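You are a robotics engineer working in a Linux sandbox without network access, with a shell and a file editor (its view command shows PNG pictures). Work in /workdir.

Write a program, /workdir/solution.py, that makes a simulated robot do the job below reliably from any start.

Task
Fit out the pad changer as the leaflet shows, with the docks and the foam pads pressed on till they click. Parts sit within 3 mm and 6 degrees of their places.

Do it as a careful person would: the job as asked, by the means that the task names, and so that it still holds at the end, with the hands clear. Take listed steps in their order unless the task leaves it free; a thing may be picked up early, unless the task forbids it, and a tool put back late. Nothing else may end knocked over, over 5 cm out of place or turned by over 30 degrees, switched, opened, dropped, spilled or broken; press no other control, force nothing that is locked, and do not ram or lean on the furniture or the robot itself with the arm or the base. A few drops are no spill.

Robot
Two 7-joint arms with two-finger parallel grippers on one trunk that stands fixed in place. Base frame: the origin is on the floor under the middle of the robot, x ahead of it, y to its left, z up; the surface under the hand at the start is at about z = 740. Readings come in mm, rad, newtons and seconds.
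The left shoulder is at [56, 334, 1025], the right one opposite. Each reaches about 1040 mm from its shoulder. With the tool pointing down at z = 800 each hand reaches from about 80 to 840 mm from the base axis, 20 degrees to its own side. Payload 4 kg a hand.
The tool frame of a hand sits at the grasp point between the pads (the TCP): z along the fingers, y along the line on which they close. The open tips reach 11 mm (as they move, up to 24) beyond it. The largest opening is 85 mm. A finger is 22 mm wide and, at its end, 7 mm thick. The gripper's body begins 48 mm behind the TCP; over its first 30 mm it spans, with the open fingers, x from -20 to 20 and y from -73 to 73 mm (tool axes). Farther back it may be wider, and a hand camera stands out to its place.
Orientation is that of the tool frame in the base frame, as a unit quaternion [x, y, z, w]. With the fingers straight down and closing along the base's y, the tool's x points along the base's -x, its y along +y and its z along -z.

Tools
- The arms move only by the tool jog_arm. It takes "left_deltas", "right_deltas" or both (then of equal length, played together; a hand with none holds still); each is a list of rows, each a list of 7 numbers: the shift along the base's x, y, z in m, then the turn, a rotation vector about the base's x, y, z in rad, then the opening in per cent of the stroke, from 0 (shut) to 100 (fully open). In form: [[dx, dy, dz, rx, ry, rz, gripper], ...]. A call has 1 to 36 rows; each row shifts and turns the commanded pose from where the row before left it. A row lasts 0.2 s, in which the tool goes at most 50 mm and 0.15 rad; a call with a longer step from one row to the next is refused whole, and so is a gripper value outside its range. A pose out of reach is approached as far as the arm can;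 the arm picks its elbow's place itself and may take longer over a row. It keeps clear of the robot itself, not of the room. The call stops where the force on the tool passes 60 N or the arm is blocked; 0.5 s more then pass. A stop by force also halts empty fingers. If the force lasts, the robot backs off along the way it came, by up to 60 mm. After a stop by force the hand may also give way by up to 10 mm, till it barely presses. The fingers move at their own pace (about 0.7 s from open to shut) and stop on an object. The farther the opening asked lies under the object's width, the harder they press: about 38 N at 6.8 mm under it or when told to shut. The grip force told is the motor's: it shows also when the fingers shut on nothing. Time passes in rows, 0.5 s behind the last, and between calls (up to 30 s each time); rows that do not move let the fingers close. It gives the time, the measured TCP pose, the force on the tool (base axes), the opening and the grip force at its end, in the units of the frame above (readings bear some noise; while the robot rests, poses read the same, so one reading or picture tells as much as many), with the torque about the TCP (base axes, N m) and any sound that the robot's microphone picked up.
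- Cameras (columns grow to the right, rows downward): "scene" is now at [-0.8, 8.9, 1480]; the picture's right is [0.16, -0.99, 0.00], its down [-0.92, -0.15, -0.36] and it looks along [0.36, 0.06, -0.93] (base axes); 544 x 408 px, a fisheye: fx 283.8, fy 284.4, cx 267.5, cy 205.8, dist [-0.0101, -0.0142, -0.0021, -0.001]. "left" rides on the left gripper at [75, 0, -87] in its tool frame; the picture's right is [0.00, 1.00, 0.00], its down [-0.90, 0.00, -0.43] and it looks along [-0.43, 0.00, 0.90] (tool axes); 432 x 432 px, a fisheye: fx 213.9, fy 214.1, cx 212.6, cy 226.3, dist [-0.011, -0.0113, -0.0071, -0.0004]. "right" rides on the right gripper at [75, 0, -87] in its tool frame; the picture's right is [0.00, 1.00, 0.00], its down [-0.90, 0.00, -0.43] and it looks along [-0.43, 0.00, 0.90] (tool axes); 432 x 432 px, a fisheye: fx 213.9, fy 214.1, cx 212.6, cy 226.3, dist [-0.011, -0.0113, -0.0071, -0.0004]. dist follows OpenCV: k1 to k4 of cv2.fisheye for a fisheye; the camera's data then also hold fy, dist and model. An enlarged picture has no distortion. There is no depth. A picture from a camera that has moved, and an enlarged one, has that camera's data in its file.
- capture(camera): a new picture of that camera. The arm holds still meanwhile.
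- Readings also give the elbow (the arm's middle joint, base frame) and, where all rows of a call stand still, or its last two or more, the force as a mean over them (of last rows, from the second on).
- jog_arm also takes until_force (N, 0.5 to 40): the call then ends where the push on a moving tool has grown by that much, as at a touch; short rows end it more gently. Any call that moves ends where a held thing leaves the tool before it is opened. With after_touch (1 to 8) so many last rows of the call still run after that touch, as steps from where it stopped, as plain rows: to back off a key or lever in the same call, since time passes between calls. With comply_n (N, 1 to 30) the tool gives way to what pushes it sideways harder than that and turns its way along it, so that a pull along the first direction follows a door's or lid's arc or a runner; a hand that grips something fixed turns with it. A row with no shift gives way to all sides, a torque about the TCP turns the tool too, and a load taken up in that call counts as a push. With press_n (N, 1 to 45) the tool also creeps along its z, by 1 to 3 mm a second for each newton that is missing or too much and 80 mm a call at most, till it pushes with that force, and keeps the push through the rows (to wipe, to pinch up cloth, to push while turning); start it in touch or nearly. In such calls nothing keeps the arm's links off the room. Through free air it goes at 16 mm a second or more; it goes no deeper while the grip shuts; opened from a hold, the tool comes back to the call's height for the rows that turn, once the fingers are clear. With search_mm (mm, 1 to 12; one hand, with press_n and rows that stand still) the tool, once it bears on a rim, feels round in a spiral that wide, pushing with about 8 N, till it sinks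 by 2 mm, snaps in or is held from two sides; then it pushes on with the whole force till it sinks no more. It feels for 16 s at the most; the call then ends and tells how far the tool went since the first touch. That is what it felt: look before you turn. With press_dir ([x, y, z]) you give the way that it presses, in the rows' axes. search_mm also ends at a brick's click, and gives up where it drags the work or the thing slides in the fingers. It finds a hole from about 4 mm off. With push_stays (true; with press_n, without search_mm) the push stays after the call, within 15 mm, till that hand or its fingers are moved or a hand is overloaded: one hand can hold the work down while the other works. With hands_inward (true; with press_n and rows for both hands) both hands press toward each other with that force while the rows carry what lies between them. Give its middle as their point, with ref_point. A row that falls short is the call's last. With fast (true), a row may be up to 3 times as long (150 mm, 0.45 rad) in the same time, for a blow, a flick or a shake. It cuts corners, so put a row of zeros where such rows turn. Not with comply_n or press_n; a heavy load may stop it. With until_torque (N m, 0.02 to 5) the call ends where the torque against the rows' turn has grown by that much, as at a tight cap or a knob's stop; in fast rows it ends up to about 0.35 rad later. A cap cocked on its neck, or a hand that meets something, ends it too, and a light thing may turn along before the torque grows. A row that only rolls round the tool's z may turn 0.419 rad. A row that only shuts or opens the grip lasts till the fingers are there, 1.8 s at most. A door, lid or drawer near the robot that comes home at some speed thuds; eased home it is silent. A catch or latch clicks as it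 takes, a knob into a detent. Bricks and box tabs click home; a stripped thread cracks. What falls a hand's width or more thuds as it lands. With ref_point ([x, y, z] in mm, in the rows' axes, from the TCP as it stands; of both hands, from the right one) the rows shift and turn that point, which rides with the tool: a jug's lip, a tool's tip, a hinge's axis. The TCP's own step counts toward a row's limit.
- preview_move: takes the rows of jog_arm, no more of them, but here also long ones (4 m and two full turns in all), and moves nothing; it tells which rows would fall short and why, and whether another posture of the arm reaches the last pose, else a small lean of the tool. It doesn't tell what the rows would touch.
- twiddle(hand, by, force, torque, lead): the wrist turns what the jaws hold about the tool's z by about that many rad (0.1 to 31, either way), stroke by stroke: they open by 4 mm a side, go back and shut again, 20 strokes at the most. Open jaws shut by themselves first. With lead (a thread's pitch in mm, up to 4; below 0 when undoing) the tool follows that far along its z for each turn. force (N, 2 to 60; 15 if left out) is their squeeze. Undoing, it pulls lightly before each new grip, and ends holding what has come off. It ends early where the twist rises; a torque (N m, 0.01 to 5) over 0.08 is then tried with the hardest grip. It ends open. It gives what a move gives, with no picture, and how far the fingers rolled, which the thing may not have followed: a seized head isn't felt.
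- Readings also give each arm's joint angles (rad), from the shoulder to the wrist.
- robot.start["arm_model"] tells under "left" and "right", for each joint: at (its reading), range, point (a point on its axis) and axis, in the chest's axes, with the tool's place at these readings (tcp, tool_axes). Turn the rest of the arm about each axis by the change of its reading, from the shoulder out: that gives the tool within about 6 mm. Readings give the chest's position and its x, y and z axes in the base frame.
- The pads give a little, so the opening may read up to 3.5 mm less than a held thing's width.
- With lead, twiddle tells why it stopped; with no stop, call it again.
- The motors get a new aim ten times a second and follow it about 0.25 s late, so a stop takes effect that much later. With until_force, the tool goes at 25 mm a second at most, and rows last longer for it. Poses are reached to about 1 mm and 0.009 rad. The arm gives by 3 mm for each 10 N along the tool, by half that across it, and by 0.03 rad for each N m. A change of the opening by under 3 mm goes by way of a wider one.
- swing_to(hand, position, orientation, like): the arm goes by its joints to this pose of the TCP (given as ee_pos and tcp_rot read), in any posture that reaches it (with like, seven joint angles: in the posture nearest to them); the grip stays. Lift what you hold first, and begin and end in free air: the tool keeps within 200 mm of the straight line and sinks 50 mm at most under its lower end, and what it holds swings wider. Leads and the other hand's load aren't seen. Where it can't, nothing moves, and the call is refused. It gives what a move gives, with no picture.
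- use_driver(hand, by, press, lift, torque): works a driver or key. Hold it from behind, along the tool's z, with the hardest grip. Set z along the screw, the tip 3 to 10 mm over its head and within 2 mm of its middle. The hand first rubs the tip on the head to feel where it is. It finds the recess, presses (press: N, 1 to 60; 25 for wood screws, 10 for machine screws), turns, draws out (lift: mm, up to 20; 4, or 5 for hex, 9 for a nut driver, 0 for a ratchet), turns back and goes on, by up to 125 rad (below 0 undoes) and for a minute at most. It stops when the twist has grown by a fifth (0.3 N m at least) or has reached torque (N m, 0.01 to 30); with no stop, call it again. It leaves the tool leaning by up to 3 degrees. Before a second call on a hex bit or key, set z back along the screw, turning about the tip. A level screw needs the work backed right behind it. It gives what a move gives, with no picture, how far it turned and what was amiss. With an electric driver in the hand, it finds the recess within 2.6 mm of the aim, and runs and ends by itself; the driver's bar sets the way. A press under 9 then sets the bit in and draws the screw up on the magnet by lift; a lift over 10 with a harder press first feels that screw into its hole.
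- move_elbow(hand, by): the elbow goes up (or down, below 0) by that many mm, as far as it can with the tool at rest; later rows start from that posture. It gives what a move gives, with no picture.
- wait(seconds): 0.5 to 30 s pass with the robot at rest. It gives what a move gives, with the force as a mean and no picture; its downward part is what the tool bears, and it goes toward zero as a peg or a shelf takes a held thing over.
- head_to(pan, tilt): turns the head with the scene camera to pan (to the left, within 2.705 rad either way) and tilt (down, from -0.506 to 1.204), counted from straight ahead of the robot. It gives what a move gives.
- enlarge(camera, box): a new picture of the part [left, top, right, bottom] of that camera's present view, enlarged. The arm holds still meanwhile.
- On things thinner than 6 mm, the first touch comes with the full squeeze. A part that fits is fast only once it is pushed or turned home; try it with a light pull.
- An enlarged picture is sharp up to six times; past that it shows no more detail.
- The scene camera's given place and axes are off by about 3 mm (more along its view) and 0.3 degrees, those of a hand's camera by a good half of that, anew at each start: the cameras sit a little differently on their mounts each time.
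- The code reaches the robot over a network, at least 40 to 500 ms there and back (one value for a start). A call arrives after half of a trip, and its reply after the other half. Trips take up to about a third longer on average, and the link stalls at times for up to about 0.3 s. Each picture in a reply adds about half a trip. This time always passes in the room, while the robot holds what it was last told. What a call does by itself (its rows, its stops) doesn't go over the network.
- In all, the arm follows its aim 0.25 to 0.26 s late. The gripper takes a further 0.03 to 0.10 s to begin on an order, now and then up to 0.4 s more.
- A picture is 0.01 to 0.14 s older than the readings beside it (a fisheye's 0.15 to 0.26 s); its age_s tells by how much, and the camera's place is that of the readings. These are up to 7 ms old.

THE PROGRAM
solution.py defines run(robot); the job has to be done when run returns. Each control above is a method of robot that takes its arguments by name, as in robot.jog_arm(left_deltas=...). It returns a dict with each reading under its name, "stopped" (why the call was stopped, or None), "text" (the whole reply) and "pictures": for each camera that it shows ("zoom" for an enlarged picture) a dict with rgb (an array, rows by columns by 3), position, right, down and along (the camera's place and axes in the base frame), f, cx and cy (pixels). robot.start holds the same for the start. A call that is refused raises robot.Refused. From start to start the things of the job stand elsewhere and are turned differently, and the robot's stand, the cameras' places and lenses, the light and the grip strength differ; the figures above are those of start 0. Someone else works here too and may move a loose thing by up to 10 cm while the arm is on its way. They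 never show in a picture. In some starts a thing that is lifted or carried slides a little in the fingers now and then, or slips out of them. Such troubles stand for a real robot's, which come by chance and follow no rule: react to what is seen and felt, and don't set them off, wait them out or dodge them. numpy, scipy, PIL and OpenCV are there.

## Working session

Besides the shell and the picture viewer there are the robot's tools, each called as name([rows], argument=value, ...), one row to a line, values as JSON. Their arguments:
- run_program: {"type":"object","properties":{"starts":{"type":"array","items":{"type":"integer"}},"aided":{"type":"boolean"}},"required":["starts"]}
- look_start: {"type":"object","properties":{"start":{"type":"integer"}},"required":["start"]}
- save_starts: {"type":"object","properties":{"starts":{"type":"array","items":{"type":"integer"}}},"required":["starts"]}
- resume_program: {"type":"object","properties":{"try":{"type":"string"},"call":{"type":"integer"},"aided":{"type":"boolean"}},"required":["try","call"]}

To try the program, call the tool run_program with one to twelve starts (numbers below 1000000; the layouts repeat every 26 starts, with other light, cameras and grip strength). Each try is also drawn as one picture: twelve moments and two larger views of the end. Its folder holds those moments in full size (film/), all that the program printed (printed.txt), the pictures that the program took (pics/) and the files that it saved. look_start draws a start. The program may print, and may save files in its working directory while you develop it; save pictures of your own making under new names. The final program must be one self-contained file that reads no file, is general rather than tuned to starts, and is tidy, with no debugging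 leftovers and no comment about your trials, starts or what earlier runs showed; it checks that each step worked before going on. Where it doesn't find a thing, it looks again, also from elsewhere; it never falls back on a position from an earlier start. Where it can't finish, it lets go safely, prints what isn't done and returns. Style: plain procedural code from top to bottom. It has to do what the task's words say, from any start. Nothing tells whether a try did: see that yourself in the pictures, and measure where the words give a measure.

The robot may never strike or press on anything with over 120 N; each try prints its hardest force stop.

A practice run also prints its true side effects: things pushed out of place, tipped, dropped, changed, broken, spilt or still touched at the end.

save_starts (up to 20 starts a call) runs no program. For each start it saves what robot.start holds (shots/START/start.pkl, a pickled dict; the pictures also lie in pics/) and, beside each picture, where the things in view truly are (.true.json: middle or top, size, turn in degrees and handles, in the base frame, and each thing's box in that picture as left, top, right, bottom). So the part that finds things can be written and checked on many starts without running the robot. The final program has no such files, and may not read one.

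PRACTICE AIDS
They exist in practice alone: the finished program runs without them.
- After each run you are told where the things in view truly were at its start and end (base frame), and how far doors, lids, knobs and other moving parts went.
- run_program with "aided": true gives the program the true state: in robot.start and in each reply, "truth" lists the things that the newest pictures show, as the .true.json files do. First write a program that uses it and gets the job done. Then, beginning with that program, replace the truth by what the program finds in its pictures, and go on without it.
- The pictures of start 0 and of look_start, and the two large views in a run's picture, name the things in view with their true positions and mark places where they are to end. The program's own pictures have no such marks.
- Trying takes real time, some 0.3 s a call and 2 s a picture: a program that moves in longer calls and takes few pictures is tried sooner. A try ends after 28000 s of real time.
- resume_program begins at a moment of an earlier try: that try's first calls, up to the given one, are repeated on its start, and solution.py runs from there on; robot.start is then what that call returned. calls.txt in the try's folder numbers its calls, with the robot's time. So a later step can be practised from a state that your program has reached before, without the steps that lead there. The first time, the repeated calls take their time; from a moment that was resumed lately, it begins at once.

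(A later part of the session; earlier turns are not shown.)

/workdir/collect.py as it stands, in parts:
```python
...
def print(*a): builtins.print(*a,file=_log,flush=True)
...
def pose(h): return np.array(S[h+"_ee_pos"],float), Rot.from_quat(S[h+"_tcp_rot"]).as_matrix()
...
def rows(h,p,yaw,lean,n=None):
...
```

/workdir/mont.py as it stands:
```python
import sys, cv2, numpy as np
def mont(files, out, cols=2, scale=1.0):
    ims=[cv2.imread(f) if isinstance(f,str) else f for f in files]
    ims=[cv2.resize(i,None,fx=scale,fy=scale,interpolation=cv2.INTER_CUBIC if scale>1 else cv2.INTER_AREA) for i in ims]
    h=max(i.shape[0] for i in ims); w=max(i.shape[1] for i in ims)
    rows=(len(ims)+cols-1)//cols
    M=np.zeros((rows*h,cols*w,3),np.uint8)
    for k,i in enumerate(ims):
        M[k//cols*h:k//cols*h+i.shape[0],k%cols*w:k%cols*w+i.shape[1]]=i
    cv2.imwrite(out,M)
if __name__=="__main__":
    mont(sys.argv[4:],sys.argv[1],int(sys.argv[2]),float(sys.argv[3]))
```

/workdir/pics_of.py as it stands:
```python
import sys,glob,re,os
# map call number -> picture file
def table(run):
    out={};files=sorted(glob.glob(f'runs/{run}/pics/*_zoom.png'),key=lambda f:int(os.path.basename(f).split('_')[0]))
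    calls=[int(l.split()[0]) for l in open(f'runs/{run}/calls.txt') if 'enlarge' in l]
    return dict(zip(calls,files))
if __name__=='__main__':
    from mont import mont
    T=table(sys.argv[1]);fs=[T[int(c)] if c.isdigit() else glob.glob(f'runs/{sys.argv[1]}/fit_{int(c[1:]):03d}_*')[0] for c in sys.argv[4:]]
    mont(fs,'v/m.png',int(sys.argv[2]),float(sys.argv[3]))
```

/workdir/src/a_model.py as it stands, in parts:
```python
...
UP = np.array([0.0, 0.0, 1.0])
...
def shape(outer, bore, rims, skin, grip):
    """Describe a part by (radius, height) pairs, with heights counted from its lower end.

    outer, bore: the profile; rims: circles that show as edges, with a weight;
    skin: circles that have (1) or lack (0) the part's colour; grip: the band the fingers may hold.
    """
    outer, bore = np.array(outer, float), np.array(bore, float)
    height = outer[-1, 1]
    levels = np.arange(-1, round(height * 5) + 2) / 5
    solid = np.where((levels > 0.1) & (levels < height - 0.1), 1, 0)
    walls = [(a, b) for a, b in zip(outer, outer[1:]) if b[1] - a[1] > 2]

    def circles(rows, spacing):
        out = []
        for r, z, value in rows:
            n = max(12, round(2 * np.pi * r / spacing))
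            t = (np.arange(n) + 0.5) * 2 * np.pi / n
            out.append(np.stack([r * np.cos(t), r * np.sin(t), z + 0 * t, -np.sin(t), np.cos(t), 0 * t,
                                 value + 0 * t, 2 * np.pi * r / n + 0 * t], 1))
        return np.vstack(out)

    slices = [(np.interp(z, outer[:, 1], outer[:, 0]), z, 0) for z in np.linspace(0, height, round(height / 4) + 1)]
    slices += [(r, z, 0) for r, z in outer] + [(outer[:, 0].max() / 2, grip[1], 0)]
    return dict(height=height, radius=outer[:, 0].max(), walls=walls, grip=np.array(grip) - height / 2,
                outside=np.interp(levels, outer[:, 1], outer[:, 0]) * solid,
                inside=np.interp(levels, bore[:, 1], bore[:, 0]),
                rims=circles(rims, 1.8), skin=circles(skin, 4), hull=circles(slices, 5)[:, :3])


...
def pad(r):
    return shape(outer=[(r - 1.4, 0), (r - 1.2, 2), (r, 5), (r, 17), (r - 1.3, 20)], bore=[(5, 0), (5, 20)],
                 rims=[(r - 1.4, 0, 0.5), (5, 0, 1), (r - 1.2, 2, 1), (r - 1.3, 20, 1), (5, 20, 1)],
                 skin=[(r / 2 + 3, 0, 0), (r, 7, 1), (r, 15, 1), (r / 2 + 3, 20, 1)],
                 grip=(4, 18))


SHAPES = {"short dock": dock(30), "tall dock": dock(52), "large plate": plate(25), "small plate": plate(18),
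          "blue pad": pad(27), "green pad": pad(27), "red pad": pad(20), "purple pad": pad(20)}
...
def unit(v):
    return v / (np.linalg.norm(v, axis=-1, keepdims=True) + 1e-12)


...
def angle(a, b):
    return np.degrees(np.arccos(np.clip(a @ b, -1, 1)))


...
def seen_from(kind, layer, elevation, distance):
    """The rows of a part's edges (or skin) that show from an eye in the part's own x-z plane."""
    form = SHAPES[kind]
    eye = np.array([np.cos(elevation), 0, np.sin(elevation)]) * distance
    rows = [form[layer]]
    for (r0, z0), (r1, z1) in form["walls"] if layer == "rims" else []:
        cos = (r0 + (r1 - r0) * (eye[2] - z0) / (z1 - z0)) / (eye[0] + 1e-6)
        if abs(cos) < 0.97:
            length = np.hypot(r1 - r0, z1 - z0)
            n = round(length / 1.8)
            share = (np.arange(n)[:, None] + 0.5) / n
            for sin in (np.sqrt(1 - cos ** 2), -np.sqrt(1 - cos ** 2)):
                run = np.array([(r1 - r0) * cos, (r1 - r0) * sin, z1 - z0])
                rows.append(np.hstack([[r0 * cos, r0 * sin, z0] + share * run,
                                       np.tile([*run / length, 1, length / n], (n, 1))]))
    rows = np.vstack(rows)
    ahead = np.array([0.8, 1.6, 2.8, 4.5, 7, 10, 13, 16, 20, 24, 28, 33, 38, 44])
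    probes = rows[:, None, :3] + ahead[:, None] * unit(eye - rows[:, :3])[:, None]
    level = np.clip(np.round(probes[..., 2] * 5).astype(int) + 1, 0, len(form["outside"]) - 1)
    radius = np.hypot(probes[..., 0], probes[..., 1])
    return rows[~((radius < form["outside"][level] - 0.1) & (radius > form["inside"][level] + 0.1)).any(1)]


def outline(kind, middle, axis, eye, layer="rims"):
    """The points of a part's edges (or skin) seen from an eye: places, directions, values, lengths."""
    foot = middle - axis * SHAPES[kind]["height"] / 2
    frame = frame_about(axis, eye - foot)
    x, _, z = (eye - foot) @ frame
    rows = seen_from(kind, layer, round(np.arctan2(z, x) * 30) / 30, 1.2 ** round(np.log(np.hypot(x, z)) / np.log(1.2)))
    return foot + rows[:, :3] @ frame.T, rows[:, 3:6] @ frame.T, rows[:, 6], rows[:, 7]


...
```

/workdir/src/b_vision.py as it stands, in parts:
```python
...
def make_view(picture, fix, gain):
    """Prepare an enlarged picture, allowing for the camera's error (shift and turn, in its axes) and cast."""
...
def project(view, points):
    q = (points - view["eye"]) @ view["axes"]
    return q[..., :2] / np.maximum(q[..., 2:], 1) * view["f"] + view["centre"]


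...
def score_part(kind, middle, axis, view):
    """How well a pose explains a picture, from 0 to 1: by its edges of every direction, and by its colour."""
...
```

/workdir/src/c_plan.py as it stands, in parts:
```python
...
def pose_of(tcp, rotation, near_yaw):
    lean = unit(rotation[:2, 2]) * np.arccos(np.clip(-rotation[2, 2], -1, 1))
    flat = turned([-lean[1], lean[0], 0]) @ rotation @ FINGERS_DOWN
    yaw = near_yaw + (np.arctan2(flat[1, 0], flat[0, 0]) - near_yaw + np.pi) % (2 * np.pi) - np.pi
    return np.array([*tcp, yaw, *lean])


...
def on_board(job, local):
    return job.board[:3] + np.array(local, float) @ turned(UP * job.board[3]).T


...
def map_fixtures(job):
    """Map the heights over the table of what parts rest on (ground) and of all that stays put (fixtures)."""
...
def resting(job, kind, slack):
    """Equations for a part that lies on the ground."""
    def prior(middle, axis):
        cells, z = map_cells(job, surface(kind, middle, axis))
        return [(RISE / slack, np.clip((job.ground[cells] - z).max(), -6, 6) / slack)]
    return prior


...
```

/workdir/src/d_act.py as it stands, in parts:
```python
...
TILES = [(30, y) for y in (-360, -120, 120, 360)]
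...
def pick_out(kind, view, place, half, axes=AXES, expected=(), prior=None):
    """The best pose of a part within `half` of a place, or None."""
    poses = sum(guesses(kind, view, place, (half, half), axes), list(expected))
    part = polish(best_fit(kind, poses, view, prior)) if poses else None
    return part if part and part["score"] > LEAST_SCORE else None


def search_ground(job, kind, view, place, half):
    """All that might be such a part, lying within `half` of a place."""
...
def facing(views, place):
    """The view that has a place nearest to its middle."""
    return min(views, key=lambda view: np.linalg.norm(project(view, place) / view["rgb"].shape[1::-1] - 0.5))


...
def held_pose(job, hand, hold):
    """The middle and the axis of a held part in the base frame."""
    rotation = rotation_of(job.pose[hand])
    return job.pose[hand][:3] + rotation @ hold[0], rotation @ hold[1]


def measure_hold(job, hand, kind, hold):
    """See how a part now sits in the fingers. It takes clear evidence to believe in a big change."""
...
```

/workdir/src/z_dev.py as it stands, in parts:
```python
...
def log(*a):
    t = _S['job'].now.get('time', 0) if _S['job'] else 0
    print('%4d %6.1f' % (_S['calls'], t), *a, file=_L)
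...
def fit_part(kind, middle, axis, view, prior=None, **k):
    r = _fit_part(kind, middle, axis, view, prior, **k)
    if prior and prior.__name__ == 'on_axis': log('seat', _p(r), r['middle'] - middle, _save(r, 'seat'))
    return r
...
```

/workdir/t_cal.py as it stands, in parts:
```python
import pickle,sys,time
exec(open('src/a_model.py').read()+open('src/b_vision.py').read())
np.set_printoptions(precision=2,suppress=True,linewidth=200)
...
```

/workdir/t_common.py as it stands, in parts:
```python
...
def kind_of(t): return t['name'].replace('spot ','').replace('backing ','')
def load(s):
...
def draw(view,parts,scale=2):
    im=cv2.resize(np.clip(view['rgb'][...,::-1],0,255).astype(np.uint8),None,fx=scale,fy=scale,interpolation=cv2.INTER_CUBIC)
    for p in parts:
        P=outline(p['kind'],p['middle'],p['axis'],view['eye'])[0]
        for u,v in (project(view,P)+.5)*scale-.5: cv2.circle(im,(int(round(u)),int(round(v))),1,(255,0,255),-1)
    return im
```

```bash
cd /workdir; cat > brief.py <<'E'
import sys,re
# one line per go at a seat
for run in sys.argv[1:]:
    print('##',run);line=''
    for l in open(f'runs/{run}/log.txt'):
        w=l.split()
        if len(w)<3: continue
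        if not w[0].isdigit():
            if w[0]=='+' and started: line+=' +'+' '.join(l.split()[1:])[:60]
            elif w[0]!='+': print(l.rstrip()[:200])
            continue
        n,name=w[0],w[2];rest=l.split(')',1)[-1].strip()
        if name=='swi': started=globals().get('started',False)
        if name=='work_on':
            started=True;print(line);m=re.search(r'== (\w+ \w+) \[(.*?)\] (t\d+).*hole (\d) try (\d+)',l);line='%s %s %s h%s/%s:'%(n,m[1],m[3],m[4],m[5])
        elif name=='choose': line+=' '+('NONE' if 'NONE' in l else rest[0].upper()+re.search(r'c([\d.]+)',rest)[1]+'/'+re.search(r'slant (-?\d+)',rest)[1]+('*STAGE' if 'STAGE' in l else ''))
        elif name=='cannot': line+=' x'
        elif name=='pick_out': m=re.search(r' (t\d+) s(\S+).*(#\d+)',l);line+=' (%s)'%('none' if not m else m[1]+' '+m[2][1:]+m[3])
        elif name=='grasp': line+=' G' if 'True' in l else ' GRASPFAIL'
        elif name=='measure_hold':
            m=re.search(r'moved \[(.*?)\] by (\S+)',l);line+=' UNSEEN' if not m else ' m%.0f/%.0f'%(sum(float(x)**2 for x in m[1].split())**.5,float(m[2]))
        elif name=='bring' and 'False' in l: line+=' BRINGFAIL'
        elif name=='push_home': line+=' P' +('' if 'True_' in l or '(True' in l else 'FAIL')+('c' if l.strip().endswith('True)') else '')
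        elif name=='jog' and 'press_n' in l: line+=' srch'
        elif name=='jog' and 'stopped' in l and '..' not in l: line+=' STOP@'+n
        elif name=='seat': m=re.search(r' (t\d+) s(\S+).*(#\d+)',l);line+=' seat(%s %s%s)'%(m[1],m[2][1:],m[3])
        elif name=='is_seated': line+=' OK' if 'True' in l else ' NOTSEATED'
        elif name=='set_down': line+=' setdown'
        elif name=='hunt' and w[3]=='>': line+=' HUNT'
        elif name=='survey': line+=' |'+re.search(r'filled (\d+)',l)[1]+'+'+re.search(r'loose (\d+)',l)[1]
        elif name=='END': line+='\n'+l.strip()
    print(line);started=False
E
python3 brief.py 012_start4 012_start3 012_start6 012_start10 | cut -c1-330
```

```text
## 012_start4
 |0+12
31 short dock t1 h0/1: L5.3/-12 (t1 .81#1) L3.4/-12 G (t0 .68#2) m0/0 Pc seat(t1 .73#3) OK |1+11
52 short dock t1 h2/1: L6.7/12 (t0 .81#4) L4.9/12 G (t1 .69#5) m3/0 srch Pc seat(t0 .83#6) OK |2+10
73 tall dock t0 h1/1: L2.8/12 (t0 .82#7) L0.8/12 G (t0 .64#8) m1/1 Pc seat(t0 .21#9) NOTSEATED (t6 .64#10) |2+10 +tall dock [673.2 -12.6 757.6] t6 s0.64 err [ 25.2 -0.6 -24.4
94 tall dock t0 h1/2: L3.3/12 (t0 .83#11) L1.3/12 G BRINGFAIL setdown BRINGFAIL (t2 .62#12) |2+10 +tall dock [871.8 186.1 755.9] t79 s0.40 err [223.8 198.1 -26
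112 tall dock t79 h1/3: NONE (none) (t3 .62#13) |2+10 +tall dock [ 874.9 -176.5 755.7] t94 s0.45 err [ 226.9 -164.5
119 tall dock t6 h1/4: L6.8/12 (none) (t2 .62#14) |2+10 +tall dock [658. -11.8 772.5] t2 s0.62 err [10. 0.2 -9.5] T0
127 tall dock t94 h3/1: NONE (t100 .41#15) NONE |2+10 +tall dock [ 885.1 -166. 754.4] t100 s0.41 err [ 237.1 -154. 
134 tall dock t100 h3/2: NONE (t102 .39#16) NONE |2+10 +tall dock [ 885.6 -167. 752.8] t102 s0.39 err [ 237.6 -155. 
141 tall dock t102 h3/3: NONE (t103 .39#17) NONE |2+10 +tall dock [ 885.5 -167.2 752.3] t103 s0.39 err [ 237.5 -155.
148 tall dock t103 h3/4: NONE (t102 .40#18) NONE |2+10 +tall dock [ 886.7 -167.5 751.1] t102 s0.40 err [ 238.7 -155.
155 tall dock t2 h1/5: R2.8/12 (t35 .52#19) R3.5/36 GRASPFAIL (t2 .61#20) (none) |2+10 +tall dock [657.6 -11.8 772.9] t2 s0.61 err [ 9.6 0.2 -9.1] T
169 tall dock t2 h1/6: R2.8/12 (t35 .59#21) R3.5/36 (t36 .39#22) R3.2/36 G (t35 .74#23) m16/36 (t0 .73#24) m0/0 Pc seat(t0 .58#25) OK |3+9
196 tall dock t102 h3/5: NONE (t102 .40#26) NONE |3+9 +tall dock [ 886.2 -167.5 751.4] t102 s0.40 err [ 238.2 -155.
203 tall dock t102 h3/6: NONE (t102 .41#27) NONE |3+9 +tall dock [ 886.7 -167.6 750.8] t102 s0.41 err [ 238.7 -155.
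210 tall dock t102 h3/7: NONE (t102 .40#28) NONE |3+9 +tall dock [ 887.4 -168.1 750.2] t102 s0.40 err [ 239.4 -156.
217 tall dock t102 h3/8: NONE (t103 .40#29) NONE |3+9 +tall dock [ 886.2 -167.7 750.6] t103 s0.40 err [ 238.2 -155.
224 tall dock t103 h3/9: NONE (t102 .40#30) NONE |3+9 +tall dock [ 886.1 -167.2 751.9] t102 s0.40 err [ 238.1 -155.
231 tall dock t102 h3/10: NONE (t103 .39#31) NONE |3+9 +tall dock [ 886. -167.1 751.9] t103 s0.39 err [ 238. -155.1 
238 tall dock t103 h3/11: NONE (t103 .40#32) NONE |3+9 +tall dock [ 887.7 -168.2 748.6] t103 s0.40 err [ 239.7 -156.
245 tall dock t103 h3/12: NONE (t103 .40#33) NONE |3+9 +tall dock [ 886. -167.2 751.8] t103 s0.40 err [ 238. -155.2 
252 1260.5 END cpu 951
## 012_start3
 |0+12
31 short dock t0 h0/1: L4.9/0 (t0 .77#1) L3.0/0 G (t1 .72#2) m2/1 Pc seat(t0 .82#3) OK |1+11
51 short dock t0 h2/1: L5.5/12 (t0 .79#4) L3.6/12 G (t0 .75#5) m2/0 Pc seat(t0 .84#6) OK |2+10
72 tall dock t89 h1/1: L16.3/108*STAGE (t92 .41#7) L15.2/108*STAGE G setdown (t87 .68#8) m1/0 (none) |2+10 +tall dock [ 819.5 -282.8 757.3] t100 s0.52 err [ 414.5 -217.
93 tall dock t0 h1/2: R2.4/0 (t0 .76#9) R0.5/0 GRASPFAIL (none) |2+10 +tall dock [446.4 112.7 765.2] t0 s0.62 err [ 0.4 0.7 -0.8] T
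107 tall dock t0 h1/3: R2.4/0 (t0 .75#10) R0.5/0 G (t0 .66#11) m2/1 Pc seat(t0 .70#12) OK |3+9
127 tall dock t100 h3/1: NONE (none) (none) |3+9 +tall dock [776.7 -95.8 757.2] t83 s0.34 err [178.7 -33.8 -24
134 tall dock t83 h3/2: NONE (none) (none) |3+9 +tall dock [520.8 304.9 762.6] t58 s0.34 err [-77.2 366.9 -19
141 tall dock t58 h3/3: L4.8/36 (none) (none) |3+9 +tall dock [819. 89. 755.3] t79 s0.39 err [221. 151. -26.7] T
149 tall dock t79 h3/4: NONE (t65 .39#13) NONE (none) |3+9 +tall dock [820.1 87.5 754.1] t84 s0.49 err [222.1 149.5 -27.
156 tall dock t84 h3/5: NONE (t64 .40#14) NONE |3+9 +tall dock [841.2 95.8 759.3] t64 s0.40 err [243.2 157.8 -22.
163 tall dock t64 h3/6: NONE (t68 .39#15) NONE (none) |3+9 +tall dock [ 777.3 -135. 758.2] t86 s0.31 err [179.3 -73. -23
170 tall dock t86 h3/7: NONE (none) (none) |3+9 +tall dock [819. 88.9 755.3] t80 s0.40 err [221. 150.9 -26.7]
177 tall dock t80 h3/8: NONE (t64 .39#16) NONE (none) |3+9 +tall dock [820.1 87.4 754.1] t84 s0.49 err [222.1 149.4 -27.
184 tall dock t84 h3/9: NONE (t65 .37#17) NONE (none) |3+9 +tall dock [820.1 87.5 754.1] t84 s0.49 err [222.1 149.5 -27.
191 tall dock t84 h3/10: NONE (t65 .39#18) NONE (none) |3+9 +tall dock [819.7 87.3 754.5] t85 s0.50 err [221.7 149.3 -27.
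198 tall dock t85 h3/11: NONE (t64 .40#19) NONE (none) |3+9 +tall dock [819. 89. 755.3] t79 s0.39 err [221. 151. -26.7] T
205 tall dock t79 h3/12: NONE (t62 .42#20) NONE |3+9 +tall dock [840.9 95.5 759.6] t62 s0.42 err [242.9 157.5 -22.
212 1087.2 END cpu 985
## 012_start6
 |0+12
31 short dock t67 h0/1: R9.2/36 (t69 .77#1) R7.5/36 G (t0 .73#2) m2/1 Pc seat(t0 .81#3) OK |1+11
50 short dock t0 h2/1: R5.2/12 (t0 .74#4) R3.3/12 G (t1 .80#5) m1/1 Pc seat(t0 .81#6) OK |2+10
72 tall dock t0 h1/1: L2.8/12 (t0 .85#7) L0.8/12 G (t0 .71#8) m1/0 srch Pc seat(t0 .68#9) OK |3+9
93 tall dock t0 h3/1: R2.4/0 (t0 .70#10) R0.5/0 G (t0 .68#11) m2/1 Pc seat(t0 .63#12) OK |4+8
114 large plate t1 h0/1: L3.6/12 (t0 .84#13) L1.8/12 G (t1 .83#14) m1/1 P seat(t0 .87#15) OK |5+7
136 large plate t0 h2/1: L3.8/12 (t0 .90#16) L1.9/12 G (t0 .83#17) m1/0 P seat(t0 .65#18) OK |6+6
159 small plate t90 h1/1: R19.7/-72*STAGE (t92 .66#19) R20.6/-84*STAGE G setdown (t58 .57#20) m3/2 (none) |6+5
181 small plate t2 h1/2: R6.0/24 (t3 .91#21) R4.1/24 G (t0 .81#22) m2/0 srch P seat(t0 .82#23) OK |7+4 HUNT +small plate [403.5 -6. 755.7] t64 s0.64 err [-0.5 0. 1.7] T6
216 small plate t64 h3/1: L7.2/36 (t61 .89#24) L5.4/36 G (t3 .82#25) m2/3 P seat(t1 .96#26) OK |8+4
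237 blue pad t0 h0/1: R4.6/0 (t0 .74#27) R2.6/0 G (t3 .61#28) m1/3 Pc seat(t0 .73#29) OK |9+3
257 green pad t0 h2/1: R4.4/0 (t0 .70#30) R2.5/0 G (t0 .60#31) m1/0 Pc seat(t0 .66#32) OK |10+2
276 purple pad t16 h1/1: R7.3/-12 (t16 .78#33) R6.7/-12 G (t1 .60#34) m2/1 Pc seat(t0 .77#35) OK |11+1
298 red pad t30 h3/1: R12.9/48 (t26 .68#36) R11.2/36 G (t2 .83#37) m4/2 Pc seat(t2 .91#38) NOTSEATED (none) (none) (t1 .78#39) |9+2 +red pad [ 601.2 -194.7 828.8] t1 s0.78 err [ 3.2 -1.7 -3.2]  +tall dock [ 792.4 -249.1 758.4] t97 s0.50 err [194.4 -55.1 -
321 tall dock t97 h3/2: NONE (none) (none) (none) |9+2 +tall dock [ 560.1 -122.6 784.6] t82 s0.36 err [-37.9 -60.6 2
328 tall dock t82 h3/3: NONE (none) (none) (none) |9+2 +tall dock [556.1 13.1 783.6] t90 s0.35 err [-41.9 75.1 1.6] 
335 tall dock t90 h3/4: NONE (none) (none) (none) |9+1 HUNT +tall dock [562.5 -60. 794.2] t122 s0.32 err [-35.5 2. 12.2] 
357 tall dock t122 h3/5: NONE (none) (none) (none) |9+2 +tall dock [ 772.6 -295. 761.8] t99 s0.32 err [ 174.6 -101. -
364 tall dock t99 h3/6: NONE (none) (none) (none) |9+1 HUNT +tall dock [ 565.5 -190.3 789.3] t62 s0.55 err [-32.5 3.7 7.3
394 tall dock t62 h3/7: NONE (t66 .51#40) NONE (none) (none) |9+1 HUNT +tall dock [ 565.3 -189.9 789.7] t62 s0.55 err [-32.7 4.1 7.7
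416 tall dock t62 h3/8: NONE (t66 .57#41) NONE (none) (none) |9+1 HUNT +tall dock [ 565.5 -189.4 789.7] t61 s0.52 err [-32.5 4.6 7.7
438 tall dock t61 h3/9: NONE (t66 .57#42) NONE (none) (none) |9+1 HUNT +tall dock [ 565.3 -190. 789.6] t62 s0.53 err [-32.7 4. 7.6] 
460 tall dock t62 h3/10: NONE (t66 .56#43) NONE (none) (none) |9+1 HUNT +tall dock [ 565.4 -189.9 789.6] t62 s0.55 err [-32.6 4.1 7.6
482 tall dock t62 h3/11: NONE (t66 .57#44) NONE (none) (none) |9+1 HUNT +tall dock [ 565.3 -189.6 789.6] t62 s0.52 err [-32.7 4.4 7.6
504 tall dock t62 h3/12: NONE (t66 .59#45) NONE (none) (none) |9+1 HUNT +tall dock [ 565.3 -189.6 789.7] t61 s0.52 err [-32.7 4.4 7.7
526 1788.1 END cpu 1284
## 012_start10
 |0+12
31 short dock t0 h0/1: L4.9/0 (t1 .82#1) L3.1/0 G (t0 .68#2) m2/1 srch Pc seat(t0 .86#3) OK |1+11
51 short dock t90 h2/1: R16.9/59 (t90 .76#4) R16.8/72 G (t0 .71#5) m1/0 Pc seat(t0 .82#6) OK |2+10
75 tall dock t0 h1/1: L3.2/12 (t0 .78#7) L1.2/12 G (t0 .63#8) m0/0 Pc seat(t0 .27#9) NOTSEATED (t1 .69#10) |2+10 +tall dock [605.7 139.8 774.1] t1 s0.69 err [ 7.7 1.8 -7.9] T
97 tall dock t1 h1/2: L2.4/0 (t0 .75#11) L0.6/0 G P seat(t0 .86#12) OK |3+9
114 tall dock t0 h3/1: L2.5/0 (t0 .73#13) L0.5/0 G (t1 .68#14) m2/1 Pc seat(t0 .88#15) OK |4+8
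135 large plate t1 h0/1: L3.2/0 (t0 .91#16) L1.3/0 G (t0 .81#17) m1/0 P seat(t0 .91#18) OK |5+7
155 large plate t1 h2/1: L3.8/-12 (t0 .89#19) L1.9/-12 G (t0 .82#20) m2/1 P seat(t0 .91#21) OK |6+6
174 small plate t0 h1/1: L3.6/0 (t1 .91#22) L1.8/0 G (t0 .80#23) m1/1 P seat(t0 .91#24) OK |7+5
196 small plate t0 h3/1: R3.8/0 (t0 .91#25) R1.9/0 G (t0 .77#26) m1/1 P seat(t0 .90#27) OK |8+4
218 blue pad t0 h0/1: L7.0/12 (t0 .55#28) L5.1/12 G (t34 .60#29) m1/1 Pc seat(t0 .50#30) OK |9+3
237 green pad t13 h2/1: R8.9/-24 (t13 .72#31) R8.9/-24 G (t1 .56#32) m2/1 Pc seat(t0 .75#33) OK |10+2
258 purple pad t0 h1/1: R9.6/24 (t8 .78#34) R7.8/24 G (t14 .48#35) m3/10 (t2 .68#36) m1/2 Pc seat(t1 .49#37) OK |11+1
281 red pad t2 h3/1: L9.4/12 (t0 .67#38) L6.7/24 G (t15 .67#39) m1/15 (t12 .70#40) m1/0 srch Pc seat(t1 .92#41) NOTSEATED (none) (none) (t1 .81#42) |9+2 +red pad [601.2 6.5 827.9] t1 s0.81 err [ 3.2 0.5 -4.1] T0 +tall dock [812.9 285.1 756.6] t78 s0.43 err [214.9 147.1 -25
306 tall dock t78 h3/2: NONE (none) (none) (none) |9+2 +tall dock [823.6 -85.9 754.1] t91 s0.49 err [225.6 -91.9 -27
313 tall dock t91 h3/3: NONE (t105 .36#43) NONE (none) (none) |9+2 +tall dock [ 599.5 -357. 766.7] t126 s0.33 err [ 1.5 -363. -1
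320 tall dock t126 h3/4: NONE (none) |9+2
324 tall dock t126 h3/5: NONE (none) |9+2
328 tall dock t126 h3/6: NONE (none) |9+2
332 tall dock t126 h3/7: NONE (none) |9+2
336 tall dock t126 h3/8: NONE (none) |9+2
340 tall dock t126 h3/9: NONE (none) |9+2
344 tall dock t126 h3/10: NONE (none) |9+2
348 tall dock t126 h3/11: NONE (none) |9+2
352 tall dock t126 h3/12: NONE (none) |9+2
356  735.2 END cpu 679
```

```bash
cd /workdir; grep -h ' seat ' runs/012_start{6,10}/log.txt | cut -c1-150; python3 pics_of.py 012_start10 3 1 f41 f9 f39 f29 f35 f30
```

```text
  45  116.1 seat short dock [597.4   3.2 770.2] t0 s0.81 err [-0.6 -0.8 -0.8] T0 [-0.23 -0.68 -1.85] #3
  67  157.9 seat short dock [ 597.5 -128.2  771.7] t0 s0.81 err [-0.5 -0.2  0.7] T0 [ 0.14 -0.1  -0.3 ] #6
  88  201.1 seat tall dock [596.9 -61.6 782.6] t0 s0.68 err [-1.1  0.4  0.6] T0 [-0.55  0.51 -0.4 ] #9
 109  245.8 seat tall dock [ 597.6 -194.4  782.9] t0 s0.63 err [-0.4 -0.4  0.9] T0 [ 0.45 -0.28 -0.11] #12
 131  284.9 seat large plate [597.1   3.3 788.5] t0 s0.87 err [-0.9 -0.7  1.5] T0 [-0.58 -0.58  0.48] #15
 152  323.0 seat large plate [ 597.5 -128.   788.4] t0 s0.65 err [-0.5 -1.   1.4] T0 [0.13 0.08 0.43] #18
 199  456.0 seat small plate [596.9 -62.5 810.6] t0 s0.82 err [-1.1 -0.5  1.6] T0 [-0.63 -0.42  0.61] #23
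 232  500.6 seat small plate [ 597.4 -193.4  810. ] t1 s0.96 err [-0.6  0.6  1. ] T0 [ 0.18  0.71 -0.01] #26
 252  536.8 seat blue pad [597.4   4.3 810.9] t0 s0.73 err [-0.6  0.3  0.9] T0 [-0.23  0.42 -0.09] #29
 271  568.2 seat green pad [ 597.5 -128.2  811.5] t0 s0.66 err [-0.5 -0.2  1.5] T0 [ 0.18 -0.07  0.47] #32
 293  605.8 seat purple pad [597.5 -61.3 832.6] t0 s0.77 err [-0.5 -0.3  0.6] T0 [ 0.06  0.76 -0.38] #35
 316  646.1 seat red pad [ 597.3 -194.5  840.3] t2 s0.91 err [-0.7 -1.5  8.3] T0 [ 0.17 -0.4   7.32] #38
  46  111.7 seat short dock [597.3 204.7 770.3] t0 s0.86 err [-0.7  0.7 -0.7] T0 [-0.5   0.61 -0.71] #3
  68  194.1 seat short dock [598.2  72.5 768.9] t0 s0.82 err [ 0.2  0.5 -2.1] T0 [ 0.35  0.4  -2.15] #6
  92  241.8 seat tall dock [597.  138.6 781.7] t0 s0.27 err [-1.   0.6 -0.3] T0 [-0.75  0.51 -0.35] #9
 109  290.3 seat tall dock [597.9 138.8 782. ] t0 s0.86 err [-0.1  0.8 -0. ] T0 [ 0.15  0.7  -0.06] #12
 128  327.2 seat tall dock [598.    6.7 782.2] t0 s0.88 err [-0.   0.7  0.2] T0 [0.15 0.59 0.14] #15
 150  365.0 seat large plate [597.8 204.2 787.1] t0 s0.91 err [-0.2  1.2  0.1] T0 [0.02 0.15 0.07] #18
 169  396.8 seat large plate [597.8  72.6 787.5] t0 s0.91 err [-0.2  0.6  0.5] T0 [-0.03  0.56  0.43] #21
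 191  432.2 seat small plate [597.7 138.5 809.1] t0 s0.91 err [-0.3  0.5  0.1] T0 [-0.07  0.39  0.01] #24
 213  467.4 seat small plate [598.1   5.4 808.9] t0 s0.90 err [ 0.1 -0.6 -0.1] T0 [ 0.27 -0.69 -0.1 ] #27
 232  499.1 seat blue pad [597.7 203.4 810. ] t0 s0.50 err [-0.3 -0.6  0. ] T0 [-0.06 -0.66 -0.  ] #30
 253  534.1 seat green pad [597.9  72.2 809.5] t0 s0.75 err [-0.1  0.2 -0.5] T0 [ 0.11  0.13 -0.59] #33
 274  571.0 seat purple pad [597.8 138.4 833.7] t1 s0.49 err [-0.2  0.4  1.7] T0 [0.01 0.3  1.68] #37
 301  621.0 seat red pad [596.9   6.5 839.3] t1 s0.92 err [-1.1  0.5  7.3] T0 [-0.97  0.45  7.3 ] #41
```

View /workdir/v/m.png

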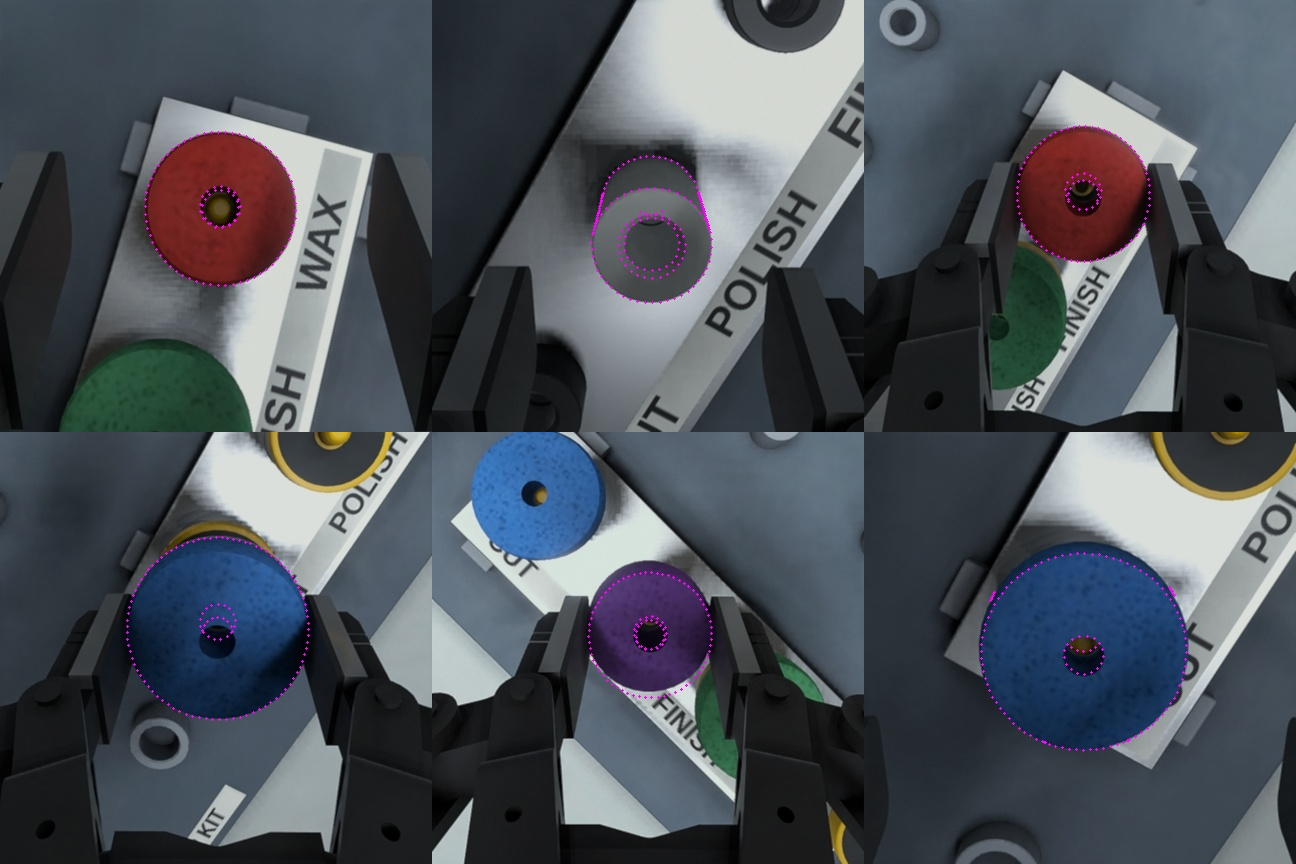

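```bash
cd /workdir; cat > t_replay.py <<'E'
from t_common import *
import t_common,json
from pics_of import table
def views(run):
    V=pickle.load(open(f'runs/{run}/views.pkl','rb'));T=table(run)
    for c,m in V.items():
        if c not in T: continue
        m['call']=c;m['file']=T[c];m['run']=run
        yield m
def view_of(m):
    d=json.load(open(m['file'][:-3]+'json'));d['rgb']=cv2.imread(m['file'])[...,::-1].copy()
    v=make_view(d,m['fix'],m['gain']);v['fingers']=m['fingers'];return v
def job_of(run,call=None):
    fs=sorted(glob.glob(f'runs/{run}/job_*.pkl'));fs=[f for f in fs if call is None or int(f[-8:-4])<=call] or fs[:1]
    job=SimpleNamespace(**pickle.load(open(fs[-1],'rb')));map_fixtures(job);return job
def nearest(m,kind,place):
    T=[t for t in m['truth'] if (kind is None and kind_of(t) in SHAPES) or kind_of(t)==kind]
    return min(T,key=lambda t:np.linalg.norm(place-t['centre'])) if T else None
def cases(runs):
    for run in runs:
        job=job_of(run)
        for m in views(run):
            if m['camera']=='scene': continue
            if 'hold' in m: yield 'hold',m['hold'][0],m,job
            elif 'pick' in m: yield 'look',m['pick'][0],m,job
            else:
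                s=[s for s in job.seats if np.linalg.norm(s['middle']-m['place'])<.1]
                if s: yield 'seat',s[0]['kind'],m,job
def replay(what,kind,m,job):
    v=view_of(m);t_common.snap=lambda *a:v;h=m['camera']
    job.pose[h]=pose_of(m['fingers'][0],m['fingers'][1],0)
    if what=='hold':
        r=measure_hold(job,h,kind,m['hold'][1]);mid,ax=held_pose(job,h,r)
        return dict(kind=kind,middle=mid,axis=ax,score=score_part(kind,mid,ax,v),view=v)
    if what=='look':
        k,place,half,axes,expected,_=m['pick']
        return pick_out(kind,v,place,half,axes,expected,resting(job,kind,3))
    seat=[s for s in job.seats if np.linalg.norm(s['middle']-m['place'])<.1][0]
    on_axis=lambda middle,_:[(row, row[:3] @ (seat["middle"] - middle)) for row in np.eye(6)[:2]]
    return fit_part(kind,seat['middle'],UP,v,on_axis)
if __name__=='__main__':
    whats,kinds=sys.argv[1].split(','),sys.argv[2].split(',');ims=[]
    for what,kind,m,job in cases(sys.argv[3:]):
        if what in whats and any(k in kind for k in kinds):
            t=nearest(m,kind,m['place'])
            if t is None or np.linalg.norm(m['place']-t['centre'])>40: continue
            p=replay(what,kind,m,job)
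            if p is None: print(m['run'],m['call'],what,kind,'NONE');continue
            print(m['run'],'%4d'%m['call'],what,'%-11s s%.2f'%(kind,p['score']),(p['middle']-t['centre']).round(1),'t%d T%d'%(angle(p['axis'],UP),t['tilt']),'view %d'%angle(p['axis'],unit(p['view']['eye']-p['middle'])))
            ims.append(draw(p['view'],[p],1))
    pickle.dump(ims,open('/tmp/ims.pkl','wb'))
E
python3 - <<'E'
p='src/a_model.py';s=open(p).read()
old=s[s.index('    ahead = np.array([0.8'):s.index('def outline(kind')]
new='''    ahead = np.array([-2.8, -1.6, -0.8, 0.8, 1.6, 2.8, 4.5, 7, 10, 13, 16, 20, 24, 28, 33, 38, 44])
    probes = rows[:, None, :3] + ahead[:, None] * unit(eye - rows[:, :3])[:, None]
    level = np.clip(np.round(probes[..., 2] * 5).astype(int) + 1, 0, len(form["outside"]) - 1)
    radius = np.hypot(probes[..., 0], probes[..., 1])
    solid = (radius < form["outside"][level] - 0.1) & (radius > form["inside"][level] + 0.1)
    if layer == "rims":
        rows[~solid[:, ahead < 0].any(1), 6] = 1
    return rows[~solid[:, ahead > 0].any(1) & ((rows[:, 6] > 0) | (layer == "skin"))]


'''
s=s.replace(old,new)
s=s.replace("rims=[(r - 1.4, 0, 0.5), (5, 0, 1), (r - 1.2, 2, 1), (r - 1.3, 20, 1), (5, 20, 1)],","rims=[(r - 1.4, 0, 0.5), (5, 0, 1), (r - 1.2, 2, 1), (r, 5, 0), (r, 17, 0), (r - 1.3, 20, 0.3), (5, 20, 1)],")
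s=s.replace("rims: circles that show as edges, with a weight;","rims: circles that show as edges, with their weight when not in silhouette;")
open(p,'w').write(s)
E
export OMP_NUM_THREADS=1; python3 t_replay.py look,hold,seat pad 012_start6 012_start10
```

```text
012_start6  240 look blue pad    s0.82 [-0.5  0.2  0.1] t0 T0 view 22
012_start6  246 hold blue pad    s0.69 [-0.3  0.4  1.2] t1 T0 view 37
012_start6  252 seat blue pad    s0.84 [-0.6 -0.1  0.1] t0 T0 view 24
012_start6  260 look green pad   s0.83 [-0.4  0.3  0.3] t1 T0 view 23
012_start6  266 hold green pad   s0.62 [0.  0.8 1. ] t1 T1 view 36
012_start6  271 seat green pad   s0.79 [-0.5 -0.7  0.4] t0 T0 view 22
012_start6  279 look purple pad  s0.79 [-0.5 -0.1  0.1] t17 T17 view 36
012_start6  285 hold purple pad  s0.63 [-1.1  1.   1.8] t5 T3 view 52
012_start6  293 seat purple pad  s0.84 [-0.4 -0.4  0.5] t1 T0 view 32
012_start6  301 look red pad     s0.81 [-1.2  0.3 -0.7] t27 T28 view 15
012_start6  307 hold red pad     s0.77 [-1.1 -1.   0. ] t3 T2 view 3
012_start6  316 seat red pad     s0.82 [-0.7 -1.5 -1. ] t0 T0 view 2
012_start10  221 look blue pad    s0.75 [-1.1 -0.2 -1.7] t0 T0 view 14
012_start10  227 hold blue pad    s0.66 [-1.3  0.9 -0.7] t0 T1 view 24
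012_start10  232 seat blue pad    s0.73 [-0.6 -0.  -1.8] t0 T0 view 14
012_start10  240 look green pad   s0.80 [ 0.1  0.3 -0.5] t14 T13 view 42
012_start10  246 hold green pad   s0.55 [ 0.3 -0.7 -0.2] t0 T2 view 61
012_start10  253 seat green pad   s0.83 [-0.1  0.2 -0.5] t0 T0 view 39
012_start10  261 look purple pad  s0.67 [ 0.1 -1.2 -1. ] t5 T0 view 4
012_start10  267 hold purple pad  s0.65 [ 0.2 -0.4 -2.1] t13 T9 view 24
012_start10  269 hold purple pad  s0.68 [ 0.3 -0.3 -1.5] t0 T2 view 19
012_start10  274 seat purple pad  s0.63 [-0.5 -0.3 -1.9] t0 T0 view 12
012_start10  284 look red pad     s0.84 [-0.8  0.4 -1. ] t0 T0 view 14
012_start10  290 hold red pad     s0.63 [-0.6  1.  -3. ] t15 T1 view 27
012_start10  292 hold red pad     s0.70 [-0.8 -0.2 -1.6] t12 T15 view 8
012_start10  301 seat red pad     s0.83 [-0.9  0.3 -1.8] t1 T0 view 2
```

```bash
cd /workdir; cat > show.py <<'E'
import pickle,sys
from mont import mont
ims=pickle.load(open('/tmp/ims.pkl','rb'))
mont([ims[int(i)] for i in sys.argv[3:]],'v/m.png',int(sys.argv[1]),float(sys.argv[2]))
E
python3 show.py 3 1 23 24 19 18 20 7
```

```text
(no output)
```

View /workdir/v/m.png

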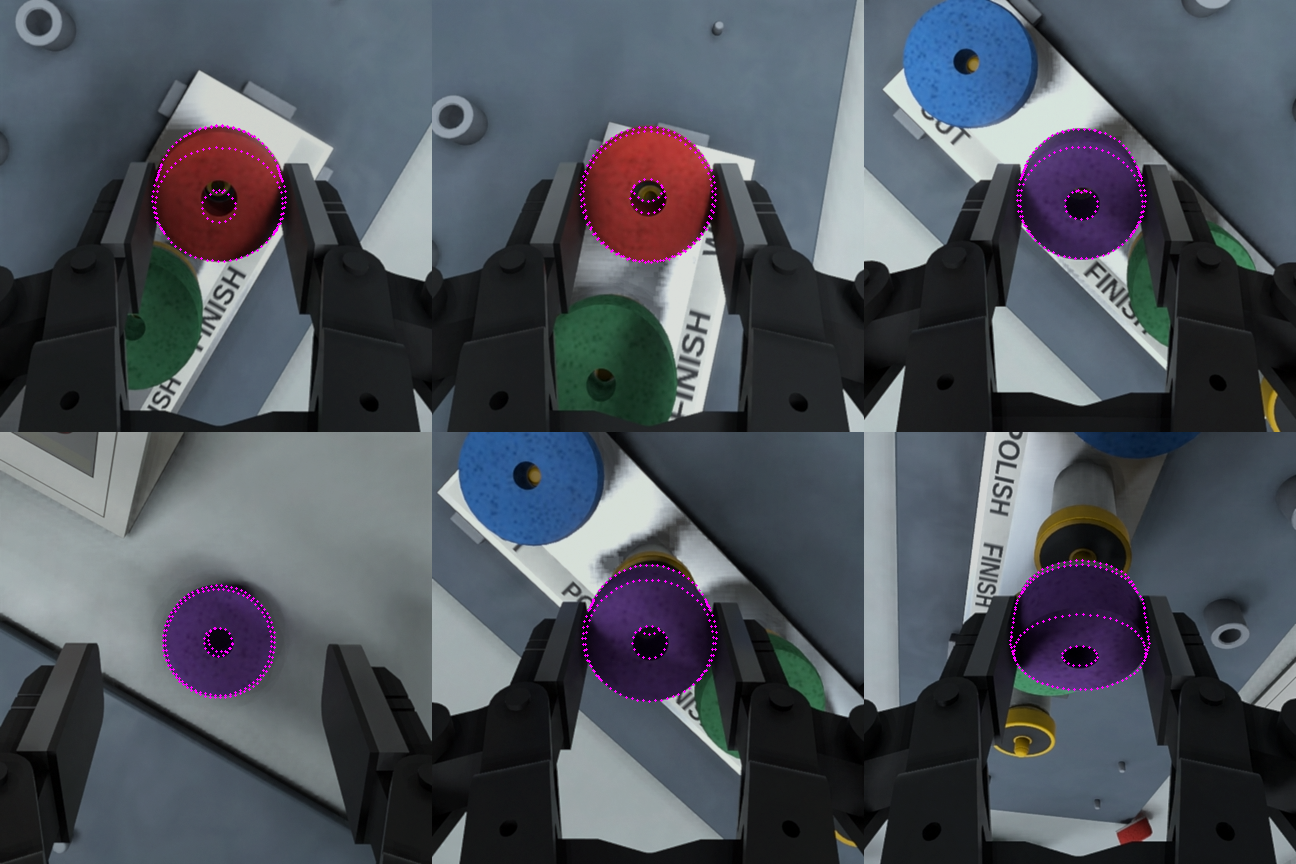

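```bash
cd /workdir; python3 mont.py v/m.png 4 0.75 runs/012_start3/fit_00{7,8}_* runs/012_start3/fit_01{3,4}_* runs/012_start4/fit_01{5,9}_* runs/012_start6/fit_04{0,1}_* runs/012_start10/fit_043_* runs/012_start4/fit_02{1,2,3}_*
```

```text
(no output)
```

View /workdir/v/m.png

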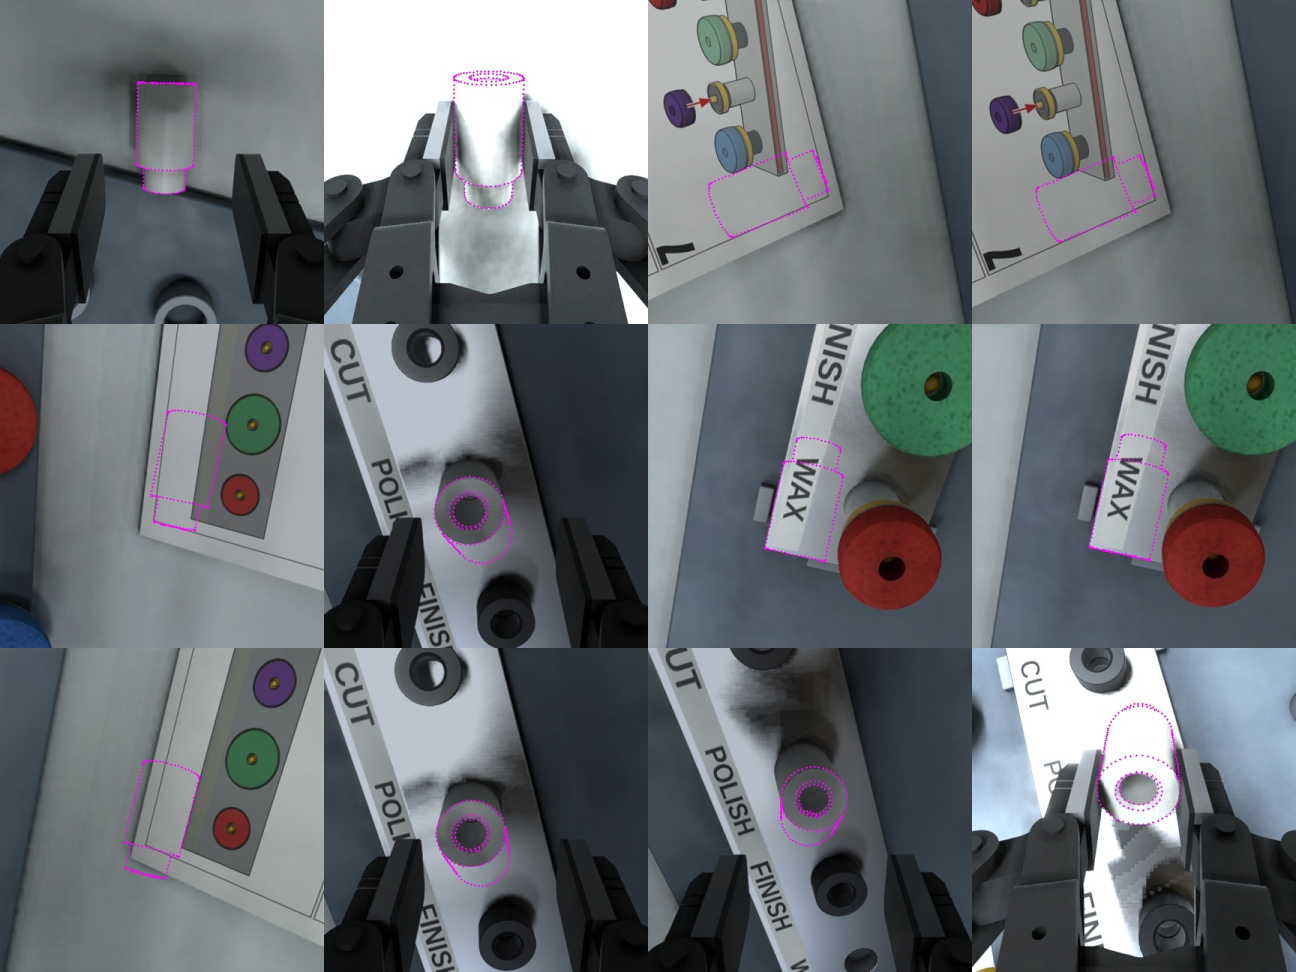

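```bash
cd /workdir; cat > t_x.py <<'E'
from t_replay import *
ims=[]
for run,c0,pl in (('012_start3',120,[405,-65,754]),('012_start4',190,[454,-16,754])):
    job=job_of(run,c0);ms=[m for m in views(run) if m['camera']=='scene' and m['call']>c0][:4];V=[view_of(m) for m in ms]
    v=facing(V,np.array(pl));print([m['call'] for m in ms],project(v,np.array(pl,float)),v['rgb'].shape)
    p=pick_out('tall dock',v,np.array(pl,float),16,prior=resting(job,'tall dock',1.5));print(p and (p['middle'],p['axis'],p['score']))
    for vv,(x,y) in zip(V,TILES):
        print([(q['middle'].round().tolist(),round(q['score'],2)) for q in search_ground(job,'tall dock',vv,on_board(job,[x,y,0]),(220,135))])
    ims.append(draw(v,[],1))
mont(ims,'v/m.png',2,1)
E
python3 t_x.py
```

```text
[124, 125, 126, 127] [427.4  541.89] (544, 544, 3)
(array([403.78, -63.82, 756.31]), array([0.6 , 0.75, 0.28]), np.float64(0.43842361768311017))
[([637.0, -554.0, 765.0], np.float64(0.21)), ([634.0, -558.0, 765.0], np.float64(0.24)), ([471.0, -346.0, 756.0], np.float64(0.23)), ([660.0, -550.0, 762.0], np.float64(0.23)), ([634.0, -499.0, 775.0], np.float64(0.25))]
[([835.0, -194.0, 754.0], np.float64(0.42)), ([817.0, -281.0, 760.0], np.float64(0.39)), ([817.0, -281.0, 760.0], np.float64(0.39)), ([765.0, -132.0, 763.0], np.float64(0.3)), ([777.0, -96.0, 757.0], np.float64(0.37)), ([832.0, -59.0, 755.0], np.float64(0.31)), ([837.0, -153.0, 764.0], np.float64(0.35))]
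[([591.0, -61.0, 792.0], np.float64(0.52)), ([834.0, -56.0, 754.0], np.float64(0.49)), ([824.0, 99.0, 767.0], np.float64(0.37)), ([836.0, -5.0, 755.0], np.float64(0.34)), ([771.0, -95.0, 762.0], np.float64(0.29)), ([832.0, -58.0, 756.0], np.float64(0.31)), ([838.0, 92.0, 767.0], np.float64(0.45))]
[([521.0, 305.0, 763.0], np.float64(0.39)), ([646.0, 302.0, 769.0], np.float64(0.33)), ([523.0, 309.0, 761.0], np.float64(0.24))]
[193, 194, 195, 196] [411.01 533.42] (544, 544, 3)
(array([453.57, -18.46, 756.81]), array([ 0.35, -0.9 ,  0.26]), np.float64(0.6192240995113125))
[([684.0, -507.0, 766.0], np.float64(0.2)), ([683.0, -508.0, 766.0], np.float64(0.27)), ([651.0, -502.0, 765.0], np.float64(0.21))]
[([880.0, -84.0, 754.0], np.float64(0.28)), ([870.0, -174.0, 760.0], np.float64(0.36)), ([890.0, -43.0, 765.0], np.float64(0.29)), ([457.0, -17.0, 757.0], np.float64(0.47))]
[([641.0, -11.0, 792.0], np.float64(0.51)), ([890.0, 104.0, 755.0], np.float64(0.51)), ([889.0, -43.0, 765.0], np.float64(0.29)), ([649.0, -12.0, 783.0], np.float64(0.56)), ([871.0, 196.0, 756.0], np.float64(0.37)), ([888.0, 52.0, 754.0], np.float64(0.36))]
[([872.0, 197.0, 756.0], np.float64(0.39)), ([872.0, 197.0, 756.0], np.float64(0.39))]
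```

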